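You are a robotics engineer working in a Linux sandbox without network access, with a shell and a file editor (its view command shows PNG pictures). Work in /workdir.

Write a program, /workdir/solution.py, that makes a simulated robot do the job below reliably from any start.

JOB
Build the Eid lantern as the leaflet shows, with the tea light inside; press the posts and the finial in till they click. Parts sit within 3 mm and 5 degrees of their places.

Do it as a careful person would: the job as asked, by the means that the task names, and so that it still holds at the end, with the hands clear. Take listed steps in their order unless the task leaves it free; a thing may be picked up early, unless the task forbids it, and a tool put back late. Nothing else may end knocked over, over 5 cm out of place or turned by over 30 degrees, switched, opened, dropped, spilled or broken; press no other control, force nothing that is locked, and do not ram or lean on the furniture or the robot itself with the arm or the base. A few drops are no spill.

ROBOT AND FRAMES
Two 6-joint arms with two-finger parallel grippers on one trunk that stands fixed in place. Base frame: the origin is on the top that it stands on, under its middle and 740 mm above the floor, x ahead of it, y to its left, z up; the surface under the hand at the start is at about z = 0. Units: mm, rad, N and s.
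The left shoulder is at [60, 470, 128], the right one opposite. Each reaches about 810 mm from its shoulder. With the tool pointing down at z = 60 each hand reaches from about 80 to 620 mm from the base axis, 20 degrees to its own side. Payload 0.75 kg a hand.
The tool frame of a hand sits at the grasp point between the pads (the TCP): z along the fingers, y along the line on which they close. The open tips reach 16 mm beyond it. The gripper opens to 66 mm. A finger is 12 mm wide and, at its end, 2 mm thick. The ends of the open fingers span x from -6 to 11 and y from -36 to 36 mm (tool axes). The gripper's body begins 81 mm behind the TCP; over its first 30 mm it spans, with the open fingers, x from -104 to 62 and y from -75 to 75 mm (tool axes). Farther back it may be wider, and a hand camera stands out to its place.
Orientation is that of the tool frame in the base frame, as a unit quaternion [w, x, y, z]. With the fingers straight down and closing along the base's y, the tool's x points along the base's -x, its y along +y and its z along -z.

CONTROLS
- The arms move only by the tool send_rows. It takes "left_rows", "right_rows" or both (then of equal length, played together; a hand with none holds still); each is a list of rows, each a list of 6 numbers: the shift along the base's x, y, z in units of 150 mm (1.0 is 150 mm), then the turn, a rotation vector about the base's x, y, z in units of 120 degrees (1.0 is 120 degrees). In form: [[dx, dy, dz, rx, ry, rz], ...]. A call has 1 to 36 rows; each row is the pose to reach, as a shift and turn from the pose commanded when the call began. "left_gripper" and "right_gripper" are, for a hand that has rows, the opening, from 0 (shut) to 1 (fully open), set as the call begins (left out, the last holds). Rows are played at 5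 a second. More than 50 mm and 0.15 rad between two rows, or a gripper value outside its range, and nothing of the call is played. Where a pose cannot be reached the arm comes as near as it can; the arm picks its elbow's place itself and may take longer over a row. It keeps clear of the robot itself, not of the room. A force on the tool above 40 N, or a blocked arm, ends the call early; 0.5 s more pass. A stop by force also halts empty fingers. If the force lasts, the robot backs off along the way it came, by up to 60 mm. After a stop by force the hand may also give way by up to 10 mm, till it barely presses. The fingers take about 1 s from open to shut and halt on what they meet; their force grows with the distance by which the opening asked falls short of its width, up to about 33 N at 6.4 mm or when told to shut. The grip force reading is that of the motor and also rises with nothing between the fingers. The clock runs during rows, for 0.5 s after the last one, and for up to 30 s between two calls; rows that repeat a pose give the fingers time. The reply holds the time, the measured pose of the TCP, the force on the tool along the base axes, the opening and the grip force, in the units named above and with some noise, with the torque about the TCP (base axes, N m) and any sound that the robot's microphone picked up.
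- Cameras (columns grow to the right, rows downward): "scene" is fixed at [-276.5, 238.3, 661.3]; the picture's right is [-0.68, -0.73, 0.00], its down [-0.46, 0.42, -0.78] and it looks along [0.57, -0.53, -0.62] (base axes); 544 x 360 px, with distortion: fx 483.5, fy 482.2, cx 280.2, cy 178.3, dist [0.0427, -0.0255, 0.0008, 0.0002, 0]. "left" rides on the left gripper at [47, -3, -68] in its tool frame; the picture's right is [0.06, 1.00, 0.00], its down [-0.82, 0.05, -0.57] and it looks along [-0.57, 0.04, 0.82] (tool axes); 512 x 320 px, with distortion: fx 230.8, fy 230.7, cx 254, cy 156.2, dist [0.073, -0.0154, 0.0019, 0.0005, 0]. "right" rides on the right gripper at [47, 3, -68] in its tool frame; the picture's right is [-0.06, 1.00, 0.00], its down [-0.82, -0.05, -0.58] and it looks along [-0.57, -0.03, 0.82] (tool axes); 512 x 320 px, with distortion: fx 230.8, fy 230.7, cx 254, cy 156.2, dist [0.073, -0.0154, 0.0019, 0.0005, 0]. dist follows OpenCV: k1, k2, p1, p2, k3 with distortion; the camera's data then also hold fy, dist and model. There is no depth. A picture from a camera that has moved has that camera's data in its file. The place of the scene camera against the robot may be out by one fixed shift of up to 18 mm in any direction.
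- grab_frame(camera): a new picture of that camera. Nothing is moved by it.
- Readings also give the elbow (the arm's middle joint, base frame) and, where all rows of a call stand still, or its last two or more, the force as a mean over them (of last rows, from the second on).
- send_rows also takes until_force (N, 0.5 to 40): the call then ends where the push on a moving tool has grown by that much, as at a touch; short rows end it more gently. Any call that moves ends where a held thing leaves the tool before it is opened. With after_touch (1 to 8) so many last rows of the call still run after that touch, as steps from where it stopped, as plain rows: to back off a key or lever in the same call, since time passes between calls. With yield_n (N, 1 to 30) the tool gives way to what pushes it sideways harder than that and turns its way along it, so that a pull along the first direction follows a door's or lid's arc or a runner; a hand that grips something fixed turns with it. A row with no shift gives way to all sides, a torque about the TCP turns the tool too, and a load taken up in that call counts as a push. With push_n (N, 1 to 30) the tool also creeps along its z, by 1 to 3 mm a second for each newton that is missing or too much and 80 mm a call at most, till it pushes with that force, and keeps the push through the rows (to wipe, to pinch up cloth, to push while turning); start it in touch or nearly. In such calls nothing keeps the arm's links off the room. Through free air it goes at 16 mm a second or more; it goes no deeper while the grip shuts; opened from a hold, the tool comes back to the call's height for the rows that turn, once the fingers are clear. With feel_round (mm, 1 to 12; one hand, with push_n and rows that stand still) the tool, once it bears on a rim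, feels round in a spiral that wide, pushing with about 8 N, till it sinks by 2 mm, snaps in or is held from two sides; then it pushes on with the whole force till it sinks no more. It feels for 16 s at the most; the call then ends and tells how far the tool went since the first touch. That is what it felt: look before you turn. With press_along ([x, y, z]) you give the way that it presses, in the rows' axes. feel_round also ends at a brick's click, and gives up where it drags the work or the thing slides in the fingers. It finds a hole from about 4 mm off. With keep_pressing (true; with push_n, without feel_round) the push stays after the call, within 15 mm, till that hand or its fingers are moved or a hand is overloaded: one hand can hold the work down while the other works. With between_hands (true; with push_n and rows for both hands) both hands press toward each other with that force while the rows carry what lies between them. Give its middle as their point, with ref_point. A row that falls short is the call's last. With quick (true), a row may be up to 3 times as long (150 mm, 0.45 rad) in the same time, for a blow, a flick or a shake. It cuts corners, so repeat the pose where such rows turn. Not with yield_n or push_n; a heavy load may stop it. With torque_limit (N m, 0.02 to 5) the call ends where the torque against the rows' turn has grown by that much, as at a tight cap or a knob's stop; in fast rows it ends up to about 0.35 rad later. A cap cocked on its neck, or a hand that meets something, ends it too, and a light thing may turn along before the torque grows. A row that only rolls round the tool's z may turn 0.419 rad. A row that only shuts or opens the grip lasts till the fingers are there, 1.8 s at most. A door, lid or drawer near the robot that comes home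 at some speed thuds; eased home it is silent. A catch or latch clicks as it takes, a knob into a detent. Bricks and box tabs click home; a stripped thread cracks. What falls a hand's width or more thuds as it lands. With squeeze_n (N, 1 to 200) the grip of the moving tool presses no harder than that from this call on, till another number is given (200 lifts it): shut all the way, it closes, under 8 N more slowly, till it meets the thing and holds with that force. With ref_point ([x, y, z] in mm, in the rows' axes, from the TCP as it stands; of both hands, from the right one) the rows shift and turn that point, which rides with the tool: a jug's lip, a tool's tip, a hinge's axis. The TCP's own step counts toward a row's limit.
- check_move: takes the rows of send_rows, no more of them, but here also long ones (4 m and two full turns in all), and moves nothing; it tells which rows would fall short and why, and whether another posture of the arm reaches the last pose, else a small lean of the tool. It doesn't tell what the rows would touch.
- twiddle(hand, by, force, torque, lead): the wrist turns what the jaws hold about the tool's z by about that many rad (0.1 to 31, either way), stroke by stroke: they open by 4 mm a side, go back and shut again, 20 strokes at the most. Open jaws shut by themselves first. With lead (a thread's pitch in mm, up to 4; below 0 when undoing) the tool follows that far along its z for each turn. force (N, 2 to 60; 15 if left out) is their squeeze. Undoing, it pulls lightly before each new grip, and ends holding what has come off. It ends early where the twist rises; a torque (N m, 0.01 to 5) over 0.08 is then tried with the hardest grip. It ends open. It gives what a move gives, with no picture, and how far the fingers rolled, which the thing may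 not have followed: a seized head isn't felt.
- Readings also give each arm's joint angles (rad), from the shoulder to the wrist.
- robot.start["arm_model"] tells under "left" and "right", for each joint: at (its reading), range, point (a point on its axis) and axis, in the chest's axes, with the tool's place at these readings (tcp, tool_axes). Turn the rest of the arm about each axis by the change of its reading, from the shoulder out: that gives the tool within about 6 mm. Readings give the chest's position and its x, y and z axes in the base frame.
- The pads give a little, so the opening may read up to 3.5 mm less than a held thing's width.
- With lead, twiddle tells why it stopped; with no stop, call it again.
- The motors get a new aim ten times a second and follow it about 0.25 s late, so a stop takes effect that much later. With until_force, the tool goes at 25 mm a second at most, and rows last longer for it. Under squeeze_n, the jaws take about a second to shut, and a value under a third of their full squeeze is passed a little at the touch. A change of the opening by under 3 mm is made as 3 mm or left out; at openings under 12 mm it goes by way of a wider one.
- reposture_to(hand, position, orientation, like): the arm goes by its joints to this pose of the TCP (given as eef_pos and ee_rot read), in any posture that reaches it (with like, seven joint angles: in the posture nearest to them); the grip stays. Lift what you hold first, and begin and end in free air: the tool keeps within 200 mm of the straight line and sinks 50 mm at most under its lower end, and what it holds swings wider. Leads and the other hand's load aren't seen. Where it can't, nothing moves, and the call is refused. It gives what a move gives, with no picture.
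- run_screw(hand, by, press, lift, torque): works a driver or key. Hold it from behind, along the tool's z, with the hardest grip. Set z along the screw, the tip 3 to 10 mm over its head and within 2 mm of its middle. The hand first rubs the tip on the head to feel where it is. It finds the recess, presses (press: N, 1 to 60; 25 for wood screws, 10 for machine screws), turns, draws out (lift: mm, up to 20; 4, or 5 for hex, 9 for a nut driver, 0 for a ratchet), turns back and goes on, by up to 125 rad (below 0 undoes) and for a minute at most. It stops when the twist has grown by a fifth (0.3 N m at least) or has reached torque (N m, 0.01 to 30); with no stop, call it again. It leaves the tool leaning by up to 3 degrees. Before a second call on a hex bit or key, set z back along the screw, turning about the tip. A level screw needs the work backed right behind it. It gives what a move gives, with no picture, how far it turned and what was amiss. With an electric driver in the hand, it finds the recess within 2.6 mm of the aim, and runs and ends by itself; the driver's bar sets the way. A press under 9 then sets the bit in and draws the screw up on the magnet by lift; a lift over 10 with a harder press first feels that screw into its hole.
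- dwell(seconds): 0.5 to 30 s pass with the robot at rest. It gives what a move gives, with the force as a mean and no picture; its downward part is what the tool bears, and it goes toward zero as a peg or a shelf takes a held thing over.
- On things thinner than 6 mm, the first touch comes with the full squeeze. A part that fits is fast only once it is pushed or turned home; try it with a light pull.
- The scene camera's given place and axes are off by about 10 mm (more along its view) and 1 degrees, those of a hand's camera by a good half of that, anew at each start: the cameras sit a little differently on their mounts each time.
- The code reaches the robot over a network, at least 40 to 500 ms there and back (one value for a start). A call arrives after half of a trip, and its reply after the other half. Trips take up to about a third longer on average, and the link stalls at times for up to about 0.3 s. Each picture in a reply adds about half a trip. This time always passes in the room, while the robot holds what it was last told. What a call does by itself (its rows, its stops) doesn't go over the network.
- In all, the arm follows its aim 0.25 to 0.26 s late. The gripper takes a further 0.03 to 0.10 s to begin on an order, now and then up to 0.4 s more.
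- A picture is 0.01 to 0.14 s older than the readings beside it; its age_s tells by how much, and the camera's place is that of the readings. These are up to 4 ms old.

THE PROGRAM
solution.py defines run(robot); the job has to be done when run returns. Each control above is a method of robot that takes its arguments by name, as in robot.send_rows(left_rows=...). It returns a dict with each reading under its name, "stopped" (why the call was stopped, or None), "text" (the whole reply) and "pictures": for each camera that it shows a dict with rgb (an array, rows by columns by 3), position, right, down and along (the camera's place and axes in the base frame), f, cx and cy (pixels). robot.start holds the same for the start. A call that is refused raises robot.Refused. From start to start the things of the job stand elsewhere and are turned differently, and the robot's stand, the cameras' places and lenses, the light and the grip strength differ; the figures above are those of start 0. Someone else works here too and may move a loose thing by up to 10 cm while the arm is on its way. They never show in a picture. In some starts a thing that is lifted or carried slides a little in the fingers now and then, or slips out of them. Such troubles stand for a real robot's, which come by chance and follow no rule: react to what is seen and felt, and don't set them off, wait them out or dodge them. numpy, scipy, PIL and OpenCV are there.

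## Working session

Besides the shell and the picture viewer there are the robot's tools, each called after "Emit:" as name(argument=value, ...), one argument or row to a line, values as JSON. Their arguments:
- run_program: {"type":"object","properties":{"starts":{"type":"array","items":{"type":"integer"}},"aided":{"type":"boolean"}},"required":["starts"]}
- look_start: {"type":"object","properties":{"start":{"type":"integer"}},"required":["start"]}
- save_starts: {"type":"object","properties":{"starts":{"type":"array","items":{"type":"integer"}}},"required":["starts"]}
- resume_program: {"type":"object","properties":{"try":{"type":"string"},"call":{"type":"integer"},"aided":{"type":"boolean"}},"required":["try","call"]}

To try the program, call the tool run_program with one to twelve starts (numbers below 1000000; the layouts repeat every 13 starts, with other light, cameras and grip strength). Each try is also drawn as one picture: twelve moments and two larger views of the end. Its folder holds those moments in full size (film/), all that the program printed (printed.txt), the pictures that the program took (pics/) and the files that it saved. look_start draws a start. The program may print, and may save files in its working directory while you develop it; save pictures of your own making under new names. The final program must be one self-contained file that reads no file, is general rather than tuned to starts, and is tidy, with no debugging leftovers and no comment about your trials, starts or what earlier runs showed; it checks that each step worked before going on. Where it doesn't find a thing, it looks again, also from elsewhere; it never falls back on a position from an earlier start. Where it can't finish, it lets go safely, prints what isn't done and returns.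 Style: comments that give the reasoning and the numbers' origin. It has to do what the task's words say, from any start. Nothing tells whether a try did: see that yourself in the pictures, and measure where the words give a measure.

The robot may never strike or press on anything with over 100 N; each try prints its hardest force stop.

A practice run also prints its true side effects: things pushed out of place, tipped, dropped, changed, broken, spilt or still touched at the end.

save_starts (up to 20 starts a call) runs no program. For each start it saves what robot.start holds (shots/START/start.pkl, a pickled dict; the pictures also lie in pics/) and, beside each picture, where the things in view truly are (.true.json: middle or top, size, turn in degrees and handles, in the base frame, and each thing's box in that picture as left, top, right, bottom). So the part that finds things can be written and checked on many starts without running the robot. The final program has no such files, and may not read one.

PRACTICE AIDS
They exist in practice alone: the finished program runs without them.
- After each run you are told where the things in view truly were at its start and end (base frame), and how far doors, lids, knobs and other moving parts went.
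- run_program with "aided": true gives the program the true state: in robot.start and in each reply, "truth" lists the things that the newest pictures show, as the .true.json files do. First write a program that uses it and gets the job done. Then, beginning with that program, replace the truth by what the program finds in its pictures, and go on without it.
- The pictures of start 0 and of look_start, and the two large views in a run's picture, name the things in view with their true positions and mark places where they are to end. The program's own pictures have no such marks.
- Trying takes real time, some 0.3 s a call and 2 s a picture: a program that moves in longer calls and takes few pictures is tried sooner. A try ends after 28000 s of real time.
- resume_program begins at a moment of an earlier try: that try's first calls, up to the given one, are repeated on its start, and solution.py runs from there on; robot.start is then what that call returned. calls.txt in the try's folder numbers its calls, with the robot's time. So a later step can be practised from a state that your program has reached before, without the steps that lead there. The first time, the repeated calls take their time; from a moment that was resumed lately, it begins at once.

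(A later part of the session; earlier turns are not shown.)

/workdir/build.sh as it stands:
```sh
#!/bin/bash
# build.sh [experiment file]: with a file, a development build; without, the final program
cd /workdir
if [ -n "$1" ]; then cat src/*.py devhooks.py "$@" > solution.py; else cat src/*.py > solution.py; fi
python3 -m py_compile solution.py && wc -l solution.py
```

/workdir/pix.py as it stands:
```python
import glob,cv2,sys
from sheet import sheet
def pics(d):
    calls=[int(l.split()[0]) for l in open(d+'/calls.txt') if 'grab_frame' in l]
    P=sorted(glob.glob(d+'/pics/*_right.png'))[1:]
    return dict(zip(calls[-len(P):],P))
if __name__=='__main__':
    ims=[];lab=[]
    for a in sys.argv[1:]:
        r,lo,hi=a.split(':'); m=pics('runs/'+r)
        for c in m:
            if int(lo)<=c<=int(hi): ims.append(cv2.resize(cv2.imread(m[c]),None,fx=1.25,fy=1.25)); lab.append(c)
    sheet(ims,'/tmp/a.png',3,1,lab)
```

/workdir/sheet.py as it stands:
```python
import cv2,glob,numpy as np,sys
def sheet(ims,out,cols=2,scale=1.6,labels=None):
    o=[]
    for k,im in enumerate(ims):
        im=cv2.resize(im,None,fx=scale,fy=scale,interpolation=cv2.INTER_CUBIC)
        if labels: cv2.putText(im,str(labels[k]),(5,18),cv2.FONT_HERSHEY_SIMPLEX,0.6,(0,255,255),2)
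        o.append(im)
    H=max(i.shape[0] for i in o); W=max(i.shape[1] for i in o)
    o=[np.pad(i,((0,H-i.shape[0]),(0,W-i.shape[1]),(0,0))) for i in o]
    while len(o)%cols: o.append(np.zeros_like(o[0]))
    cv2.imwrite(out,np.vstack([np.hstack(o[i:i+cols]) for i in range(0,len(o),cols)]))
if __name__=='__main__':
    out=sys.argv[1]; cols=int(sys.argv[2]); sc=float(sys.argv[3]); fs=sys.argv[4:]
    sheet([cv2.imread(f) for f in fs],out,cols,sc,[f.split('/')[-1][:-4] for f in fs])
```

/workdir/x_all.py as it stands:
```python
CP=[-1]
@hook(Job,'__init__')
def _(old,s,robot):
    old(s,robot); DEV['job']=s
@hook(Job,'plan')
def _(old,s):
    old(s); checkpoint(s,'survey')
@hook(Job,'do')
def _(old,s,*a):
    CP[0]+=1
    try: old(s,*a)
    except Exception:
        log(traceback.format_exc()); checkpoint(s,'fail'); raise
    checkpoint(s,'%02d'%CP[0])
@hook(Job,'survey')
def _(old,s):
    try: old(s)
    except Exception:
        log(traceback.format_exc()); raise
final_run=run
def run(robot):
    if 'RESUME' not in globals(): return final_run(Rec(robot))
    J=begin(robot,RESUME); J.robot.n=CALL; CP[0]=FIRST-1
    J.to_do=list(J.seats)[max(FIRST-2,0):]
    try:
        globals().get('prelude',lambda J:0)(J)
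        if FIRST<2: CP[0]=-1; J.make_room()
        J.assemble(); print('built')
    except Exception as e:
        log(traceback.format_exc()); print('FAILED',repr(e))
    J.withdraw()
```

Emit:
run_program(
  starts=[2001,2002,2003,2004,2005,2006,2007,2008,2009,2010,2011,2012],
)

```text
start 2001: the program ran to its end; ended at 809 s after 509 calls; force stops 0; side effects: none; picture: runs/059_start2001/film.png
truly, at the start (base frame, mm): lantern base middle [284.0, -191.0, 11.0], turned 174.0 degrees; green lantern panel middle [417.0, -26.0, 57.0], turned -101.0 degrees; purple lantern panel middle [384.0, -19.0, 57.0], turned -101.0 degrees; purple lantern panel middle [317.0, -6.0, 57.0], turned -101.0 degrees; green lantern panel middle [350.0, -12.0, 57.0], turned -101.0 degrees; battery tea light middle [93.0, -231.0, 18.0], turned -60.0 degrees; lantern roof middle [327.0, -416.0, 39.0], turned -116.0 degrees; lantern post middle [219.0, 42.0, 65.0], turned -101.0 degrees; lantern post middle [208.0, -13.0, 65.0], turned -101.0 degrees; lantern post middle [273.0, 31.0, 65.0], turned -101.0 degrees; lantern post middle [262.0, -23.0, 65.0], turned -101.0 degrees; crescent finial middle [392.0, -231.0, 9.0], turned 143.0 degrees; green t-shirt middle [254.0, 258.0, 23.0], its own corners (two of the hem, then the upper outer ends) [[165.0, 238.0, 2.0], [235.0, 179.0, 15.0], [309.0, 170.0, 11.0], [219.0, 359.0, 1.0]], the middle of its top edge [361.0, 225.0, 14.0], 24% lying open; lantern parts board middle [311.0, -391.0, 10.0], turned -88.0 degrees; lantern leaflet middle [569.0, -170.0, 133.0], turned -90.0 degrees; lantern parts rack middle [306.0, -4.0, 11.0], turned -101.0 degrees
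truly, at the end (base frame, mm): lantern base middle [275.0, -197.0, 11.0], turned 177.0 degrees; purple lantern panel middle [276.0, -155.0, 67.0], turned 178.0 degrees; green lantern panel middle [232.0, -195.0, 67.0], turned -93.0 degrees; lantern roof middle [276.0, -198.0, 142.0], turned -3.0 degrees; lantern post middle [231.0, -237.0, 62.0], turned -93.0 degrees; lantern post middle [235.0, -153.0, 62.0], turned -93.0 degrees; lantern post middle [318.0, -157.0, 62.0], turned -93.0 degrees; crescent finial middle [276.0, -197.0, 186.0], turned -94.0 degrees; green t-shirt middle [254.0, 258.0, 23.0], its own corners (two of the hem, then the upper outer ends) [[165.0, 238.0, 2.0], [235.0, 179.0, 15.0], [309.0, 170.0, 11.0], [219.0, 359.0, 1.0]], the middle of its top edge [361.0, 225.0, 14.0], 24% lying open; lantern parts rack middle [306.0, -4.0, 11.0], turned -101.0 degrees; lantern parts board middle [311.0, -391.0, 10.0], turned -88.0 degrees
The lantern is built.

start 2002: the program ran to its end; ended at 626 s after 406 calls; force stops 0; side effects: none; picture: runs/059_start2002/film.png
truly, at the start (base frame, mm): lantern base middle [360.0, -145.0, 11.0], turned -20.0 degrees; green lantern panel middle [330.0, 8.0, 57.0], turned -94.0 degrees; purple lantern panel middle [296.0, 11.0, 57.0], turned -94.0 degrees; purple lantern panel middle [228.0, 16.0, 57.0], turned -94.0 degrees; green lantern panel middle [262.0, 14.0, 57.0], turned -94.0 degrees; battery tea light middle [132.0, -168.0, 18.0], turned -154.0 degrees; lantern roof middle [304.0, -445.0, 37.0], turned -145.0 degrees; lantern post middle [125.0, 53.0, 65.0], turned -94.0 degrees; lantern post middle [121.0, -3.0, 65.0], turned -94.0 degrees; lantern post middle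 [180.0, 48.0, 65.0], turned -94.0 degrees; lantern post middle [176.0, -8.0, 65.0], turned -94.0 degrees; crescent finial middle [378.0, -266.0, 9.0], turned 87.0 degrees; lantern parts rack middle [218.0, 17.0, 11.0], turned -94.0 degrees; lantern parts board middle [282.0, -347.0, 10.0], turned -95.0 degrees; green t-shirt middle [254.0, 258.0, 23.0], its own corners (two of the hem, then the upper outer ends) [[165.0, 238.0, 2.0], [235.0, 179.0, 15.0], [309.0, 170.0, 11.0], [219.0, 359.0, 1.0]], the middle of its top edge [361.0, 225.0, 14.0], 24% lying open; lantern leaflet middle [569.0, -170.0, 133.0], turned -90.0 degrees
truly, at the end (base frame, mm): lantern base middle [357.0, -151.0, 11.0], turned -23.0 degrees; green lantern panel middle [396.0, -167.0, 67.0], turned -113.0 degrees; purple lantern panel middle [341.0, -190.0, 67.0], turned 157.0 degrees; purple lantern panel middle [373.0, -113.0, 67.0], turned 157.0 degrees; green lantern panel middle [318.0, -135.0, 67.0], turned -113.0 degrees; lantern roof middle [356.0, -150.0, 142.0], turned -113.0 degrees; lantern post middle [302.0, -174.0, 62.0], turned -114.0 degrees; lantern post middle [334.0, -96.0, 62.0], turned -113.0 degrees; lantern post middle [412.0, -128.0, 62.0], turned -112.0 degrees; crescent finial middle [356.0, -150.0, 186.0], turned 67.0 degrees; green t-shirt middle [254.0, 258.0, 23.0], its own corners (two of the hem, then the upper outer ends) [[165.0, 238.0, 2.0], [235.0, 179.0, 15.0], [309.0, 170.0, 11.0], [219.0, 359.0, 1.0]], the middle of its top edge [361.0, 225.0, 14.0], 24% lying open; lantern parts rack middle [218.0, 17.0, 11.0], turned -94.0 degrees; lantern leaflet middle [569.0, -170.0, 133.0], turned -90.0 degrees; lantern parts board middle [283.0, -346.0, 10.0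], turned -95.0 degrees
The lantern is built.

start 2003: the program ran to its end; ended at 703 s after 396 calls; force stops 0; side effects: none; picture: runs/059_start2003/film.png
truly, at the start (base frame, mm): lantern base middle [344.0, -171.0, 11.0], turned -43.0 degrees; green lantern panel middle [431.0, 12.0, 57.0], turned -87.0 degrees; purple lantern panel middle [397.0, 10.0, 57.0], turned -87.0 degrees; purple lantern panel middle [329.0, 5.0, 57.0], turned -87.0 degrees; green lantern panel middle [363.0, 7.0, 57.0], turned -87.0 degrees; battery tea light middle [475.0, -136.0, 18.0], turned -58.0 degrees; lantern roof middle [409.0, -403.0, 37.0], turned -2.0 degrees; lantern post middle [222.0, 27.0, 65.0], turned -87.0 degrees; lantern post middle [225.0, -29.0, 65.0], turned -87.0 degrees; lantern post middle [277.0, 30.0, 65.0], turned -87.0 degrees; lantern post middle [280.0, -26.0, 65.0], turned -87.0 degrees; crescent finial middle [302.0, -471.0, 17.0], turned 158.0 degrees; lantern parts rack middle [318.0, 5.0, 11.0], turned -87.0 degrees; lantern parts board middle [288.0, -455.0, 10.0], turned -88.0 degrees; green t-shirt middle [304.0, 208.0, 23.0], its own corners (two of the hem, then the upper outer ends) [[215.0, 188.0, 2.0], [285.0, 129.0, 15.0], [359.0, 120.0, 11.0], [269.0, 309.0, 1.0]], the middle of its top edge [411.0, 175.0, 14.0], 24% lying open; lantern leaflet middle [618.0, -236.0, 133.0], turned -90.0 degrees
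truly, at the end (base frame, mm): lantern base middle [338.0, -177.0, 11.0], turned -42.0 degrees; green lantern panel middle [368.0, -205.0, 67.0], turned -132.0 degrees; purple lantern panel middle [310.0, -207.0, 67.0], turned 138.0 degrees; purple lantern panel middle [366.0, -146.0, 67.0], turned 138.0 degrees; green lantern panel middle [307.0, -148.0, 67.0], turned -132.0 degrees; battery tea light middle [337.0, -177.0, 36.0], turned 1.0 degrees; lantern roof middle [338.0, -176.0, 142.0], turned 47.0 degrees; lantern post middle [278.0, -179.0, 62.0], turned -133.0 degrees; lantern post middle [335.0, -117.0, 62.0], turned -133.0 degrees; lantern post middle [341.0, -236.0, 62.0], turned -132.0 degrees; lantern post middle [397.0, -174.0, 62.0], turned -132.0 degrees; crescent finial middle [338.0, -175.0, 186.0], turned -133.0 degrees; green t-shirt middle [304.0, 208.0, 23.0], its own corners (two of the hem, then the upper outer ends) [[215.0, 188.0, 2.0], [285.0, 129.0, 15.0], [359.0, 120.0, 11.0], [269.0, 309.0, 1.0]], the middle of its top edge [411.0, 175.0, 14.0], 24% lying open; lantern parts rack middle [318.0, 4.0, 11.0], turned -86.0 degrees; lantern leaflet middle [618.0, -236.0, 133.0], turned -90.0 degrees
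The lantern is built.

start 2004: the program ran to its end; ended at 561 s after 386 calls; force stops 0; side effects: none; picture: runs/059_start2004/film.png
truly, at the start (base frame, mm): lantern base middle [330.0, -213.0, 11.0], turned 171.0 degrees; green lantern panel middle [420.0, 38.0, 57.0], turned -67.0 degrees; purple lantern panel middle [389.0, 25.0, 57.0], turned -67.0 degrees; purple lantern panel middle [326.0, -2.0, 57.0], turned -67.0 degrees; green lantern panel middle [357.0, 11.0, 57.0], turned -67.0 degrees; battery tea light middle [229.0, -354.0, 26.0], turned -151.0 degrees; lantern roof middle [423.0, -448.0, 39.0], turned 1.0 degrees; lantern post middle [218.0, -18.0, 65.0], turned -67.0 degrees; lantern post middle [240.0, -69.0, 65.0], turned -67.0 degrees; lantern post middle [269.0, 4.0, 65.0], turned -67.0 degrees; lantern post middle [291.0, -48.0, 65.0], turned -67.0 degrees; crescent finial middle [151.0, -272.0, 9.0], turned 148.0 degrees; lantern parts board middle [322.0, -439.0, 10.0], turned -98.0 degrees; green t-shirt middle [304.0, 208.0, 23.0], its own corners (two of the hem, then the upper outer ends) [[215.0, 188.0, 2.0], [285.0, 129.0, 15.0], [359.0, 120.0, 11.0], [269.0, 309.0, 1.0]], the middle of its top edge [411.0, 175.0, 14.0], 24% lying open; lantern leaflet middle [619.0, -220.0, 133.0], turned -90.0 degrees
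truly, at the end (base frame, mm): lantern base middle [324.0, -214.0, 11.0], turned 170.0 degrees; purple lantern panel middle [332.0, -172.0, 67.0], turned 170.0 degrees; green lantern panel middle [283.0, -206.0, 67.0], turned -99.0 degrees; lantern roof middle [325.0, -215.0, 142.0], turned 80.0 degrees; lantern post middle [276.0, -248.0, 62.0], turned -10.0 degrees; lantern post middle [290.0, -165.0, 62.0], turned -11.0 degrees; lantern post middle [373.0, -180.0, 62.0], turned -9.0 degrees; crescent finial middle [325.0, -214.0, 186.0], turned -101.0 degrees; green t-shirt middle [304.0, 208.0, 23.0], its own corners (two of the hem, then the upper outer ends) [[215.0, 188.0, 2.0], [285.0, 129.0, 15.0], [359.0, 120.0, 11.0], [269.0, 309.0, 1.0]], the middle of its top edge [411.0, 175.0, 14.0], 24% lying open; lantern parts rack middle [316.0, -7.0, 11.0], turned -67.0 degrees; lantern parts board middle [322.0, -439.0, 10.0], turned -98.0 degrees
The lantern is built.

start 2005: the program ran to its end; ended at 761 s after 403 calls; force stops 0; side effects: none; picture: runs/059_start2005/film.png
truly, at the start (base frame, mm): lantern base middle [425.0, -204.0, 11.0], turned 83.0 degrees; green lantern panel middle [356.0, 36.0, 57.0], turned -66.0 degrees; purple lantern panel middle [325.0, 22.0, 57.0], turned -66.0 degrees; purple lantern panel middle [263.0, -6.0, 57.0], turned -66.0 degrees; green lantern panel middle [294.0, 8.0, 57.0], turned -66.0 degrees; battery tea light middle [200.0, -520.0, 18.0], turned -153.0 degrees; lantern roof middle [191.0, -316.0, 37.0], turned -117.0 degrees; lantern post middle [155.0, -24.0, 65.0], turned -66.0 degrees; lantern post middle [178.0, -75.0, 65.0], turned -66.0 degrees; lantern post middle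 [205.0, -1.0, 65.0], turned -66.0 degrees; lantern post middle [228.0, -52.0, 65.0], turned -66.0 degrees; crescent finial middle [311.0, -223.0, 9.0], turned -28.0 degrees; green t-shirt middle [304.0, 208.0, 23.0], its own corners (two of the hem, then the upper outer ends) [[215.0, 188.0, 2.0], [285.0, 129.0, 15.0], [359.0, 120.0, 11.0], [269.0, 309.0, 1.0]], the middle of its top edge [411.0, 175.0, 14.0], 24% lying open; lantern parts board middle [289.0, -397.0, 10.0], turned -93.0 degrees; lantern leaflet middle [619.0, -220.0, 133.0], turned -90.0 degrees; lantern parts rack middle [253.0, -10.0, 11.0], turned -66.0 degrees
truly, at the end (base frame, mm): lantern base middle [421.0, -205.0, 11.0], turned 85.0 degrees; green lantern panel middle [424.0, -163.0, 67.0], turned 175.0 degrees; purple lantern panel middle [380.0, -201.0, 67.0], turned -95.0 degrees; lantern roof middle [420.0, -205.0, 142.0], turned 175.0 degrees; lantern post middle [375.0, -243.0, 62.0], turned 174.0 degrees; lantern post middle [383.0, -159.0, 62.0], turned -95.0 degrees; lantern post middle [459.0, -251.0, 62.0], turned 175.0 degrees; lantern post middle [466.0, -167.0, 62.0], turned -95.0 degrees; crescent finial middle [420.0, -205.0, 186.0], turned -5.0 degrees; green t-shirt middle [304.0, 208.0, 23.0], its own corners (two of the hem, then the upper outer ends) [[215.0, 188.0, 2.0], [285.0, 129.0, 15.0], [359.0, 120.0, 11.0], [269.0, 309.0, 1.0]], the middle of its top edge [411.0, 175.0, 14.0], 24% lying open; lantern leaflet middle [619.0, -220.0, 133.0], turned -90.0 degrees; lantern parts board middle [289.0, -397.0, 10.0], turned -93.0 degrees
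The lantern is built.

start 2006: the program ran to its end; ended at 610 s after 381 calls; force stops 0; side effects: none; picture: runs/059_start2006/film.png
truly, at the start (base frame, mm): lantern base middle [281.0, -191.0, 11.0], turned 177.0 degrees; green lantern panel middle [462.0, -46.0, 57.0], turned -96.0 degrees; purple lantern panel middle [428.0, -43.0, 57.0], turned -96.0 degrees; purple lantern panel middle [360.0, -36.0, 57.0], turned -96.0 degrees; green lantern panel middle [394.0, -40.0, 57.0], turned -96.0 degrees; battery tea light middle [349.0, -537.0, 18.0], turned -109.0 degrees; lantern roof middle [376.0, -325.0, 39.0], turned -88.0 degrees; lantern post middle [258.0, 2.0, 65.0], turned -96.0 degrees; lantern post middle [252.0, -54.0, 65.0], turned -96.0 degrees; lantern post middle [312.0, -4.0, 65.0], turned -96.0 degrees; lantern post middle [307.0, -59.0, 65.0], turned -96.0 degrees; crescent finial middle [203.0, -482.0, 9.0], turned 40.0 degrees; lantern parts board middle [325.0, -405.0, 10.0], turned -90.0 degrees; green t-shirt middle [304.0, 208.0, 23.0], its own corners (two of the hem, then the upper outer ends) [[215.0, 188.0, 2.0], [285.0, 129.0, 15.0], [359.0, 120.0, 11.0], [269.0, 309.0, 1.0]], the middle of its top edge [411.0, 175.0, 14.0], 24% lying open; lantern leaflet middle [612.0, -211.0, 133.0], turned -92.0 degrees; lantern parts rack middle [349.0, -35.0, 11.0], turned -96.0 degrees
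truly, at the end (base frame, mm): lantern base middle [278.0, -196.0, 11.0], turned 179.0 degrees; purple lantern panel middle [279.0, -154.0, 67.0], turned 180.0 degrees; green lantern panel middle [236.0, -195.0, 67.0], turned -90.0 degrees; lantern roof middle [277.0, -195.0, 142.0], turned -91.0 degrees; lantern post middle [236.0, -238.0, 62.0], turned -91.0 degrees; lantern post middle [237.0, -154.0, 62.0], turned -91.0 degrees; lantern post middle [321.0, -155.0, 62.0], turned -91.0 degrees; crescent finial middle [277.0, -195.0, 186.0], turned -91.0 degrees; green t-shirt middle [304.0, 208.0, 23.0], its own corners (two of the hem, then the upper outer ends) [[215.0, 188.0, 2.0], [285.0, 129.0, 15.0], [359.0, 120.0, 11.0], [269.0, 309.0, 1.0]], the middle of its top edge [411.0, 175.0, 14.0], 24% lying open; lantern parts rack middle [350.0, -35.0, 11.0], turned -95.0 degrees; lantern parts board middle [326.0, -405.0, 10.0], turned -90.0 degrees
The lantern is built.

start 2007: the program ran to its end; ended at 646 s after 384 calls; force stops 0; side effects: none; picture: runs/059_start2007/film.png
truly, at the start (base frame, mm): lantern base middle [274.0, -146.0, 11.0], turned 178.0 degrees; green lantern panel middle [318.0, 32.0, 57.0], turned -89.0 degrees; purple lantern panel middle [284.0, 31.0, 57.0], turned -89.0 degrees; purple lantern panel middle [216.0, 31.0, 57.0], turned -89.0 degrees; green lantern panel middle [250.0, 31.0, 57.0], turned -89.0 degrees; battery tea light middle [409.0, -84.0, 18.0], turned -82.0 degrees; lantern roof middle [350.0, -438.0, 37.0], turned -121.0 degrees; lantern post middle [110.0, 57.0, 65.0], turned -89.0 degrees; lantern post middle [111.0, 1.0, 65.0], turned -89.0 degrees; lantern post middle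 [165.0, 58.0, 65.0], turned -89.0 degrees; lantern post middle [166.0, 2.0, 65.0], turned -89.0 degrees; crescent finial middle [93.0, -329.0, 9.0], turned 139.0 degrees; lantern parts board middle [272.0, -367.0, 10.0], turned -68.0 degrees; lantern leaflet middle [560.0, -200.0, 133.0], turned -92.0 degrees; green t-shirt middle [254.0, 258.0, 23.0], its own corners (two of the hem, then the upper outer ends) [[165.0, 238.0, 2.0], [235.0, 179.0, 15.0], [309.0, 170.0, 11.0], [219.0, 359.0, 1.0]], the middle of its top edge [361.0, 225.0, 14.0], 24% lying open
truly, at the end (base frame, mm): lantern base middle [269.0, -153.0, 11.0], turned 177.0 degrees; purple lantern panel middle [271.0, -111.0, 67.0], turned 177.0 degrees; green lantern panel middle [227.0, -151.0, 67.0], turned -93.0 degrees; lantern roof middle [270.0, -152.0, 142.0], turned -3.0 degrees; lantern post middle [225.0, -193.0, 62.0], turned -93.0 degrees; lantern post middle [230.0, -109.0, 62.0], turned -94.0 degrees; lantern post middle [314.0, -113.0, 62.0], turned -93.0 degrees; crescent finial middle [270.0, -151.0, 186.0], turned -94.0 degrees; green t-shirt middle [254.0, 258.0, 23.0], its own corners (two of the hem, then the upper outer ends) [[165.0, 238.0, 2.0], [235.0, 179.0, 15.0], [309.0, 170.0, 11.0], [219.0, 359.0, 1.0]], the middle of its top edge [361.0, 225.0, 14.0], 24% lying open; lantern parts rack middle [205.0, 30.0, 11.0], turned -89.0 degrees; lantern parts board middle [272.0, -367.0, 10.0], turned -68.0 degrees
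The lantern is built.

start 2008: the program ran to its end; ended at 654 s after 393 calls; force stops 0; side effects: none; picture: runs/059_start2008/film.png
truly, at the start (base frame, mm): lantern base middle [338.0, -187.0, 11.0], turned -96.0 degrees; green lantern panel middle [402.0, 19.0, 57.0], turned -95.0 degrees; purple lantern panel middle [368.0, 22.0, 57.0], turned -95.0 degrees; purple lantern panel middle [300.0, 28.0, 57.0], turned -95.0 degrees; green lantern panel middle [334.0, 25.0, 57.0], turned -95.0 degrees; battery tea light middle [145.0, -158.0, 18.0], turned 165.0 degrees; lantern roof middle [319.0, -487.0, 37.0], turned -119.0 degrees; lantern post middle [198.0, 65.0, 65.0], turned -95.0 degrees; lantern post middle [193.0, 10.0, 65.0], turned -95.0 degrees; lantern post middle [252.0, 60.0, 65.0], turned -95.0 degrees; lantern post middle [247.0, 5.0, 65.0], turned -95.0 degrees; crescent finial middle [353.0, -372.0, 17.0], turned -174.0 degrees; green t-shirt middle [304.0, 258.0, 23.0], its own corners (two of the hem, then the upper outer ends) [[215.0, 238.0, 2.0], [285.0, 179.0, 15.0], [359.0, 170.0, 11.0], [269.0, 359.0, 1.0]], the middle of its top edge [411.0, 225.0, 14.0], 24% lying open; lantern parts board middle [280.0, -383.0, 10.0], turned -113.0 degrees; lantern leaflet middle [587.0, -235.0, 133.0], turned -90.0 degrees
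truly, at the end (base frame, mm): lantern base middle [334.0, -192.0, 11.0], turned -94.0 degrees; purple lantern panel middle [337.0, -150.0, 67.0], turned 176.0 degrees; green lantern panel middle [292.0, -189.0, 67.0], turned -94.0 degrees; lantern roof middle [334.0, -193.0, 142.0], turned -4.0 degrees; lantern post middle [289.0, -231.0, 62.0], turned -94.0 degrees; lantern post middle [295.0, -147.0, 62.0], turned -95.0 degrees; lantern post middle [379.0, -153.0, 62.0], turned -94.0 degrees; crescent finial middle [334.0, -192.0, 186.0], turned -94.0 degrees; green t-shirt middle [304.0, 258.0, 23.0], its own corners (two of the hem, then the upper outer ends) [[215.0, 238.0, 2.0], [285.0, 179.0, 15.0], [359.0, 170.0, 11.0], [269.0, 359.0, 1.0]], the middle of its top edge [411.0, 225.0, 14.0], 24% lying open; lantern parts board middle [280.0, -382.0, 10.0], turned -113.0 degrees; lantern parts rack middle [290.0, 29.0, 11.0], turned -95.0 degrees; lantern leaflet middle [587.0, -235.0, 133.0], turned -90.0 degrees
The lantern is built.

start 2009: the program ran to its end; ended at 596 s after 416 calls; force stops 0; side effects: none; picture: runs/059_start2009/film.png
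truly, at the start (base frame, mm): lantern base middle [372.0, -252.0, 11.0], turned 140.0 degrees; green lantern panel middle [381.0, -18.0, 57.0], turned -94.0 degrees; purple lantern panel middle [347.0, -16.0, 57.0], turned -94.0 degrees; purple lantern panel middle [279.0, -11.0, 57.0], turned -94.0 degrees; green lantern panel middle [313.0, -13.0, 57.0], turned -94.0 degrees; battery tea light middle [127.0, -339.0, 18.0], turned 2.0 degrees; lantern roof middle [384.0, -474.0, 39.0], turned 73.0 degrees; lantern post middle [175.0, 24.0, 65.0], turned -94.0 degrees; lantern post middle [172.0, -32.0, 65.0], turned -94.0 degrees; lantern post middle [230.0, 20.0, 65.0], turned -94.0 degrees; lantern post middle [226.0, -36.0, 65.0], turned -94.0 degrees; crescent finial middle [233.0, -281.0, 9.0], turned -175.0 degrees; lantern parts board middle [313.0, -444.0, 10.0], turned -92.0 degrees; green t-shirt middle [304.0, 208.0, 23.0], its own corners (two of the hem, then the upper outer ends) [[215.0, 188.0, 2.0], [285.0, 129.0, 15.0], [359.0, 120.0, 11.0], [269.0, 309.0, 1.0]], the middle of its top edge [411.0, 175.0, 14.0], 24% lying open; lantern leaflet middle [584.0, -268.0, 133.0], turned -91.0 degrees
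truly, at the end (base frame, mm): lantern base middle [363.0, -258.0, 11.0], turned 140.0 degrees; purple lantern panel middle [389.0, -226.0, 67.0], turned 140.0 degrees; green lantern panel middle [330.0, -231.0, 67.0], turned -130.0 degrees; lantern roof middle [363.0, -258.0, 142.0], turned 140.0 degrees; lantern post middle [304.0, -264.0, 62.0], turned -130.0 degrees; lantern post middle [357.0, -199.0, 62.0], turned -130.0 degrees; lantern post middle [422.0, -253.0, 62.0], turned -130.0 degrees; crescent finial middle [363.0, -258.0, 186.0], turned 49.0 degrees; green t-shirt middle [304.0, 208.0, 23.0], its own corners (two of the hem, then the upper outer ends) [[215.0, 188.0, 2.0], [285.0, 129.0, 15.0], [359.0, 120.0, 11.0], [269.0, 309.0, 1.0]], the middle of its top edge [411.0, 175.0, 14.0], 24% lying open; lantern parts rack middle [268.0, -11.0, 11.0], turned -93.0 degrees; lantern leaflet middle [584.0, -268.0, 133.0], turned -91.0 degrees; lantern parts board middle [313.0, -444.0, 10.0], turned -92.0 degrees
The lantern is built.

start 2010: the program ran to its end; ended at 708 s after 399 calls; force stops 0; side effects: none; picture: runs/059_start2010/film.png
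truly, at the start (base frame, mm): lantern base middle [281.0, -224.0, 11.0], turned -102.0 degrees; green lantern panel middle [381.0, -54.0, 57.0], turned -106.0 degrees; purple lantern panel middle [348.0, -45.0, 57.0], turned -106.0 degrees; purple lantern panel middle [283.0, -26.0, 57.0], turned -106.0 degrees; green lantern panel middle [316.0, -35.0, 57.0], turned -106.0 degrees; battery tea light middle [397.0, -202.0, 18.0], turned -54.0 degrees; lantern roof middle [386.0, -456.0, 37.0], turned 0.0 degrees; lantern post middle [190.0, 31.0, 65.0], turned -106.0 degrees; lantern post middle [174.0, -23.0, 65.0], turned -106.0 degrees; lantern post middle [242.0, 16.0, 65.0], turned -106.0 degrees; lantern post middle [226.0, -38.0, 65.0], turned -106.0 degrees; crescent finial middle [459.0, -275.0, 9.0], turned 101.0 degrees; lantern parts rack middle [273.0, -23.0, 11.0], turned -106.0 degrees; green t-shirt middle [304.0, 208.0, 23.0], its own corners (two of the hem, then the upper outer ends) [[215.0, 188.0, 2.0], [285.0, 129.0, 15.0], [359.0, 120.0, 11.0], [269.0, 309.0, 1.0]], the middle of its top edge [411.0, 175.0, 14.0], 24% lying open; lantern parts board middle [295.0, -395.0, 10.0], turned -96.0 degrees; lantern leaflet middle [605.0, -221.0, 133.0], turned -90.0 degrees
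truly, at the end (base frame, mm): lantern base middle [277.0, -230.0, 11.0], turned -101.0 degrees; green lantern panel middle [318.0, -237.0, 67.0], turned -100.0 degrees; purple lantern panel middle [270.0, -271.0, 67.0], turned 169.0 degrees; purple lantern panel middle [285.0, -189.0, 67.0], turned 170.0 degrees; green lantern panel middle [235.0, -222.0, 67.0], turned -100.0 degrees; battery tea light middle [277.0, -230.0, 36.0], turned -32.0 degrees; lantern roof middle [276.0, -230.0, 142.0], turned 79.0 degrees; lantern post middle [228.0, -263.0, 62.0], turned -101.0 degrees; lantern post middle [243.0, -181.0, 62.0], turned -101.0 degrees; lantern post middle [310.0, -279.0, 62.0], turned -101.0 degrees; lantern post middle [326.0, -196.0, 62.0], turned -100.0 degrees; crescent finial middle [276.0, -230.0, 186.0], turned -101.0 degrees; green t-shirt middle [304.0, 208.0, 23.0], its own corners (two of the hem, then the upper outer ends) [[215.0, 188.0, 2.0], [285.0, 129.0, 15.0], [359.0, 120.0, 11.0], [269.0, 309.0, 1.0]], the middle of its top edge [411.0, 175.0, 14.0], 24% lying open; lantern parts rack middle [272.0, -22.0, 11.0], turned -107.0 degrees; lantern parts board middle [295.0, -395.0, 10.0], turned -96.0 degrees
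The lantern is built.

start 2011: the program ran to its end; ended at 643 s after 377 calls; force stops 0; side effects: none; picture: runs/059_start2011/film.png
truly, at the start (base frame, mm): lantern base middle [367.0, -228.0, 11.0], turned 6.0 degrees; green lantern panel middle [350.0, -14.0, 57.0], turned -79.0 degrees; purple lantern panel middle [317.0, -20.0, 57.0], turned -79.0 degrees; purple lantern panel middle [250.0, -34.0, 57.0], turned -79.0 degrees; green lantern panel middle [283.0, -27.0, 57.0], turned -79.0 degrees; battery tea light middle [239.0, -374.0, 26.0], turned 86.0 degrees; lantern roof middle [388.0, -434.0, 39.0], turned 162.0 degrees; lantern post middle [141.0, -27.0, 65.0], turned -79.0 degrees; lantern post middle [152.0, -82.0, 65.0], turned -79.0 degrees; lantern post middle [195.0, -16.0, 65.0], turned -79.0 degrees; lantern post middle [206.0, -71.0, 65.0], turned -79.0 degrees; crescent finial middle [271.0, -523.0, 9.0], turned 141.0 degrees; lantern parts board middle [280.0, -409.0, 10.0], turned -90.0 degrees; green t-shirt middle [304.0, 208.0, 23.0], its own corners (two of the hem, then the upper outer ends) [[215.0, 188.0, 2.0], [285.0, 129.0, 15.0], [359.0, 120.0, 11.0], [269.0, 309.0, 1.0]], the middle of its top edge [411.0, 175.0, 14.0], 24% lying open; lantern leaflet middle [619.0, -220.0, 133.0], turned -90.0 degrees
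truly, at the end (base frame, mm): lantern base middle [365.0, -231.0, 11.0], turned 3.0 degrees; green lantern panel middle [363.0, -189.0, 67.0], turned -177.0 degrees; purple lantern panel middle [323.0, -233.0, 67.0], turned -87.0 degrees; lantern roof middle [366.0, -232.0, 142.0], turned -177.0 degrees; lantern post middle [325.0, -275.0, 62.0], turned -177.0 degrees; lantern post middle [321.0, -191.0, 62.0], turned -177.0 degrees; lantern post middle [405.0, -187.0, 62.0], turned -177.0 degrees; crescent finial middle [366.0, -232.0, 186.0], turned -177.0 degrees; green t-shirt middle [304.0, 208.0, 23.0], its own corners (two of the hem, then the upper outer ends) [[215.0, 188.0, 2.0], [285.0, 129.0, 15.0], [359.0, 120.0, 11.0], [269.0, 309.0, 1.0]], the middle of its top edge [411.0, 175.0, 14.0], 24% lying open; lantern parts rack middle [239.0, -37.0, 11.0], turned -78.0 degrees; lantern leaflet middle [619.0, -220.0, 133.0], turned -90.0 degrees; lantern parts board middle [280.0, -409.0, 10.0], turned -90.0 degrees
The lantern is built.

start 2012: the program ran to its end; ended at 669 s after 377 calls; force stops 0; side effects: none; picture: runs/059_start2012/film.png
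truly, at the start (base frame, mm): lantern base middle [386.0, -207.0, 11.0], turned 75.0 degrees; green lantern panel middle [336.0, 7.0, 57.0], turned -86.0 degrees; purple lantern panel middle [302.0, 5.0, 57.0], turned -86.0 degrees; purple lantern panel middle [234.0, -1.0, 57.0], turned -86.0 degrees; green lantern panel middle [268.0, 2.0, 57.0], turned -86.0 degrees; battery tea light middle [245.0, -347.0, 26.0], turned -134.0 degrees; lantern roof middle [190.0, -162.0, 31.0], turned 107.0 degrees; lantern post middle [126.0, 19.0, 65.0], turned -86.0 degrees; lantern post middle [131.0, -37.0, 65.0], turned -86.0 degrees; lantern post middle [181.0, 23.0, 65.0], turned -86.0 degrees; lantern post middle [186.0, -33.0, 65.0], turned -86.0 degrees; crescent finial middle [424.0, -365.0, 9.0], turned -32.0 degrees; lantern parts rack middle [223.0, -2.0, 11.0], turned -86.0 degrees; lantern leaflet middle [571.0, -110.0, 133.0], turned -90.0 degrees; green t-shirt middle [254.0, 258.0, 23.0], its own corners (two of the hem, then the upper outer ends) [[165.0, 238.0, 2.0], [235.0, 179.0, 15.0], [309.0, 170.0, 11.0], [219.0, 359.0, 1.0]], the middle of its top edge [361.0, 225.0, 14.0], 24% lying open; lantern parts board middle [285.0, -377.0, 10.0], turned -88.0 degrees
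truly, at the end (base frame, mm): lantern base middle [380.0, -212.0, 11.0], turned 76.0 degrees; green lantern panel middle [420.0, -222.0, 67.0], turned -104.0 degrees; purple lantern panel middle [370.0, -252.0, 67.0], turned 166.0 degrees; purple lantern panel middle [390.0, -171.0, 67.0], turned 166.0 degrees; green lantern panel middle [338.0, -202.0, 67.0], turned -103.0 degrees; lantern roof middle [378.0, -212.0, 142.0], turned 76.0 degrees; lantern post middle [329.0, -243.0, 62.0], turned -104.0 degrees; lantern post middle [349.0, -161.0, 62.0], turned -105.0 degrees; lantern post middle [430.0, -181.0, 62.0], turned -104.0 degrees; crescent finial middle [378.0, -213.0, 186.0], turned 76.0 degrees; green t-shirt middle [254.0, 258.0, 23.0], its own corners (two of the hem, then the upper outer ends) [[165.0, 238.0, 2.0], [235.0, 179.0, 15.0], [309.0, 170.0, 11.0], [219.0, 359.0, 1.0]], the middle of its top edge [361.0, 225.0, 14.0], 24% lying open; lantern parts rack middle [223.0, -1.0, 11.0], turned -86.0 degrees; lantern parts board middle [285.0, -377.0, 10.0], turned -88.0 degrees; lantern leaflet middle [571.0, -110.0, 133.0], turned -90.0 degrees
The lantern is built.
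```

```bash
cd /workdir && head -5 runs/059_start2001/calls.txt | cut -c1-250; sed -n 100,104p runs/059_start2001/calls.txt | cut -c1-300; for d in runs/059_start*; do echo "$d: $(wc -l < $d/calls.txt) $(grep -ci 'stopp\|left\|thud\|pop' $d/calls.txt)"; done; ls runs/059_start2001 runs/059_start2001/film
```

```text
1 1.8 s send_rows
2 3.6 s send_rows
3 4.3 s reposture_to
4 4.4 s grab_frame
5 6.8 s send_rows
100 160.0 s grab_frame
101 162.1 s send_rows
102 162.2 s grab_frame
103 164.3 s send_rows
104 165.2 s send_rows
runs/059_start2001: 509 0
runs/059_start2002: 406 0
runs/059_start2003: 396 0
runs/059_start2004: 386 0
runs/059_start2005: 403 0
runs/059_start2006: 381 0
runs/059_start2007: 384 0
runs/059_start2008: 393 0
runs/059_start2009: 416 0
runs/059_start2010: 399 0
runs/059_start2011: 377 0
runs/059_start2012: 377 0
runs/059_start2001:
calls.txt
film
film.png
pics
printed.txt
solution.py

runs/059_start2001/film:
00_0s.png
01_42s.png
02_80s.png
03_104s.png
04_151s.png
05_188s.png
06_260s.png
07_324s.png
08_450s.png
09_559s.png
10_735s.png
11_809s.png
```

View /workdir/runs/059_start2001/film.png

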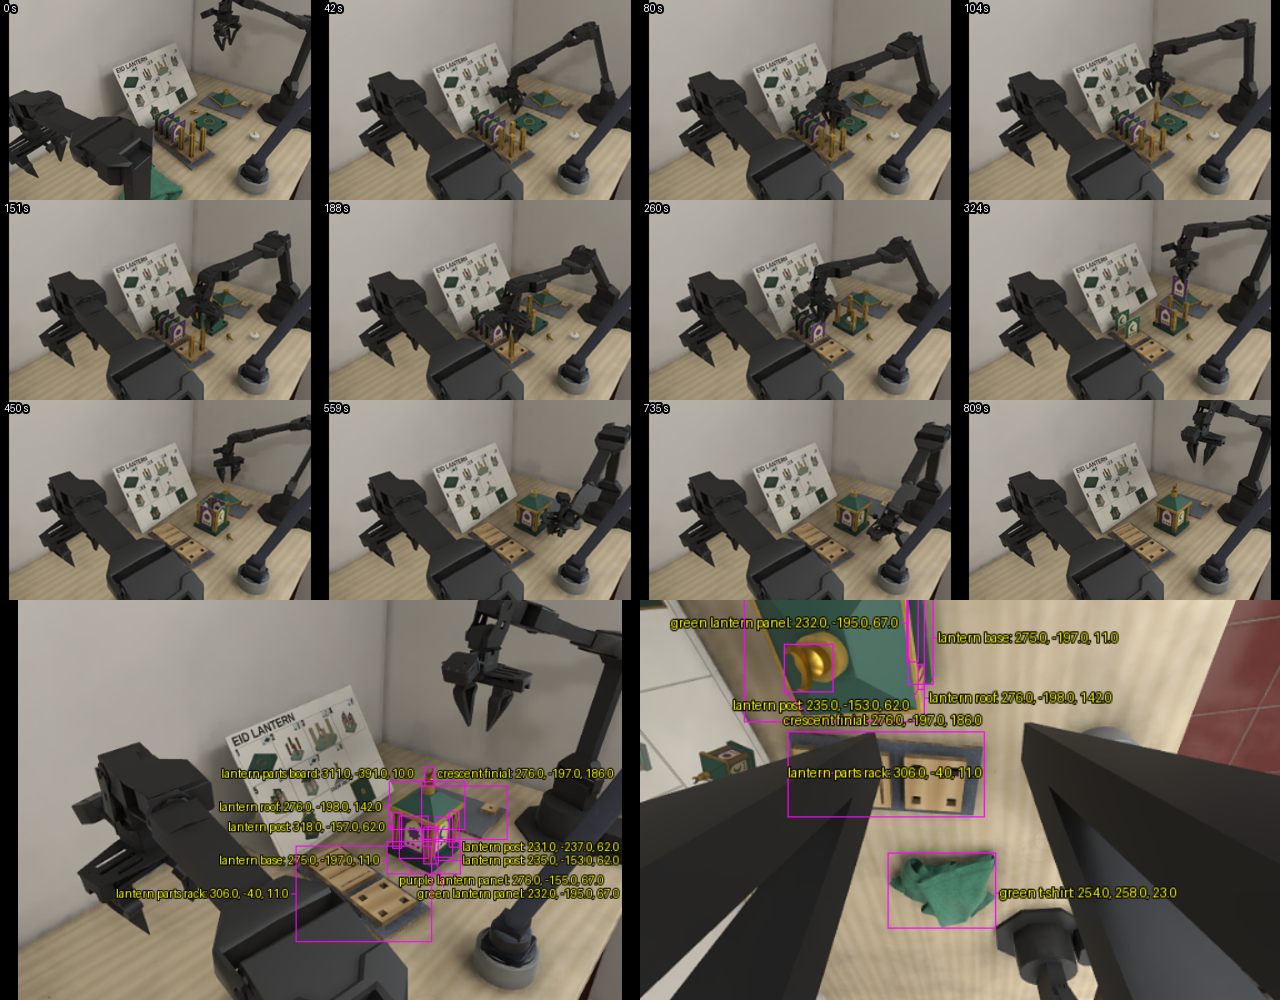

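```bash
cd /workdir && python3 - <<'E'
import cv2
from pix import pics
from sheet import sheet
d='runs/059_start2001'; m=pics(d); t={int(l.split()[0]):float(l.split()[1]) for l in open(d+'/calls.txt')}
ks=[c for c in m if 505<t[c]<770]
print(len(ks),[(c,t[c]) for c in ks])
sheet([cv2.resize(cv2.imread(m[c]),None,fx=0.52,fy=0.52,interpolation=cv2.INTER_AREA) for c in ks],'/tmp/a.png',7,1,ks)
E
```

```text
35 [(357, 516.9), (359, 526.9), (361, 530.5), (363, 534.1), (365, 538.5), (367, 543.1), (369, 547.0), (371, 559.0), (381, 571.0), (383, 573.0), (391, 590.7), (393, 594.7), (395, 598.9), (397, 603.2), (399, 607.6), (401, 612.1), (403, 616.8), (405, 628.3), (414, 639.0), (416, 641.1), (424, 658.6), (426, 662.5), (428, 666.8), (430, 670.4), (432, 674.6), (434, 678.9), (436, 683.0), (438, 694.7), (449, 715.5), (451, 717.5), (458, 727.0), (468, 743.4), (470, 745.7), (477, 763.0), (479, 765.6)]
```

View /tmp/a.png

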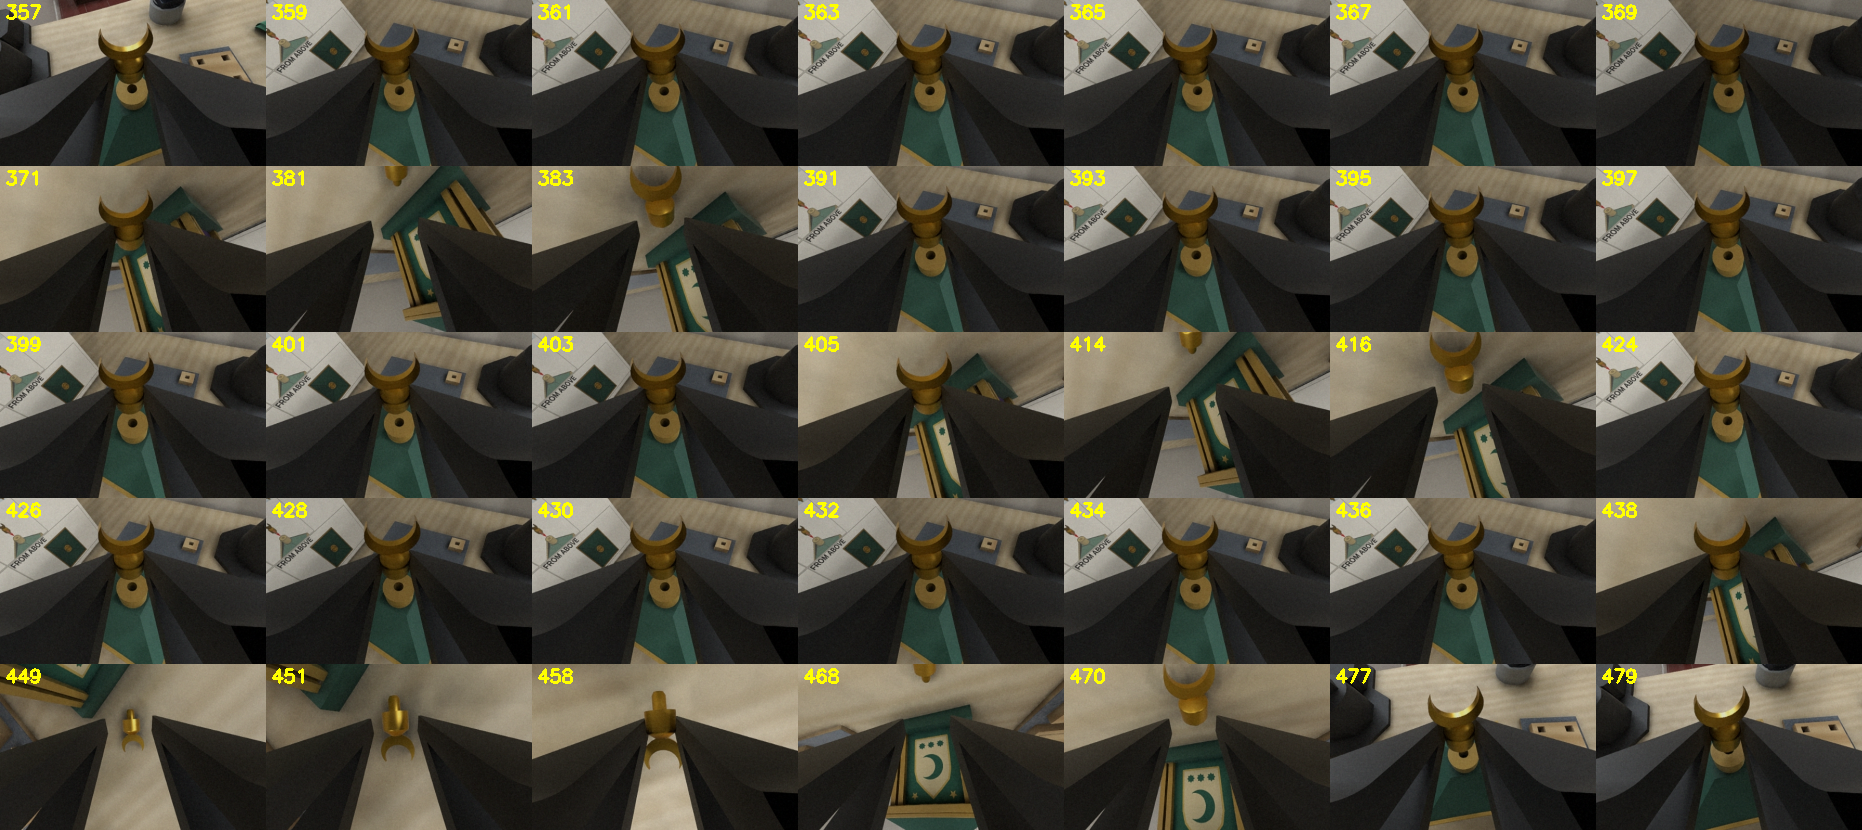

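```bash
cd /workdir && ./build.sh x_all.py
```

```text
2286 solution.py
```

Emit:
run_program(
  starts=[2001],
  aided=true,
)

```text
start 2001: the program ran to its end; ended at 557 s after 387 calls; force stops 0; side effects: none; picture: runs/060_start2001/film.png
truly, at the start (base frame, mm): lantern base middle [284.0, -191.0, 11.0], turned 174.0 degrees; green lantern panel middle [417.0, -26.0, 57.0], turned -101.0 degrees; purple lantern panel middle [384.0, -19.0, 57.0], turned -101.0 degrees; purple lantern panel middle [317.0, -6.0, 57.0], turned -101.0 degrees; green lantern panel middle [350.0, -12.0, 57.0], turned -101.0 degrees; battery tea light middle [93.0, -231.0, 18.0], turned -60.0 degrees; lantern roof middle [327.0, -416.0, 39.0], turned -116.0 degrees; lantern post middle [219.0, 42.0, 65.0], turned -101.0 degrees; lantern post middle [208.0, -13.0, 65.0], turned -101.0 degrees; lantern post middle [273.0, 31.0, 65.0], turned -101.0 degrees; lantern post middle [262.0, -23.0, 65.0], turned -101.0 degrees; crescent finial middle [392.0, -231.0, 9.0], turned 143.0 degrees; green t-shirt middle [254.0, 258.0, 23.0], its own corners (two of the hem, then the upper outer ends) [[165.0, 238.0, 2.0], [235.0, 179.0, 15.0], [309.0, 170.0, 11.0], [219.0, 359.0, 1.0]], the middle of its top edge [361.0, 225.0, 14.0], 24% lying open; lantern parts board middle [311.0, -391.0, 10.0], turned -88.0 degrees; lantern leaflet middle [569.0, -170.0, 133.0], turned -90.0 degrees; lantern parts rack middle [306.0, -4.0, 11.0], turned -101.0 degrees
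truly, at the end (base frame, mm): lantern base middle [277.0, -198.0, 11.0], turned 176.0 degrees; purple lantern panel middle [280.0, -156.0, 67.0], turned 176.0 degrees; green lantern panel middle [235.0, -195.0, 67.0], turned -94.0 degrees; lantern roof middle [277.0, -198.0, 142.0], turned -4.0 degrees; lantern post middle [232.0, -237.0, 62.0], turned -94.0 degrees; lantern post middle [238.0, -153.0, 62.0], turned -95.0 degrees; lantern post middle [322.0, -159.0, 62.0], turned -93.0 degrees; crescent finial middle [277.0, -198.0, 186.0], turned -94.0 degrees; green t-shirt middle [254.0, 258.0, 23.0], its own corners (two of the hem, then the upper outer ends) [[165.0, 238.0, 2.0], [235.0, 179.0, 15.0], [309.0, 170.0, 11.0], [219.0, 359.0, 1.0]], the middle of its top edge [361.0, 225.0, 14.0], 24% lying open; lantern parts rack middle [306.0, -3.0, 11.0], turned -101.0 degrees; lantern parts board middle [311.0, -391.0, 10.0], turned -88.0 degrees
The lantern is built.
```

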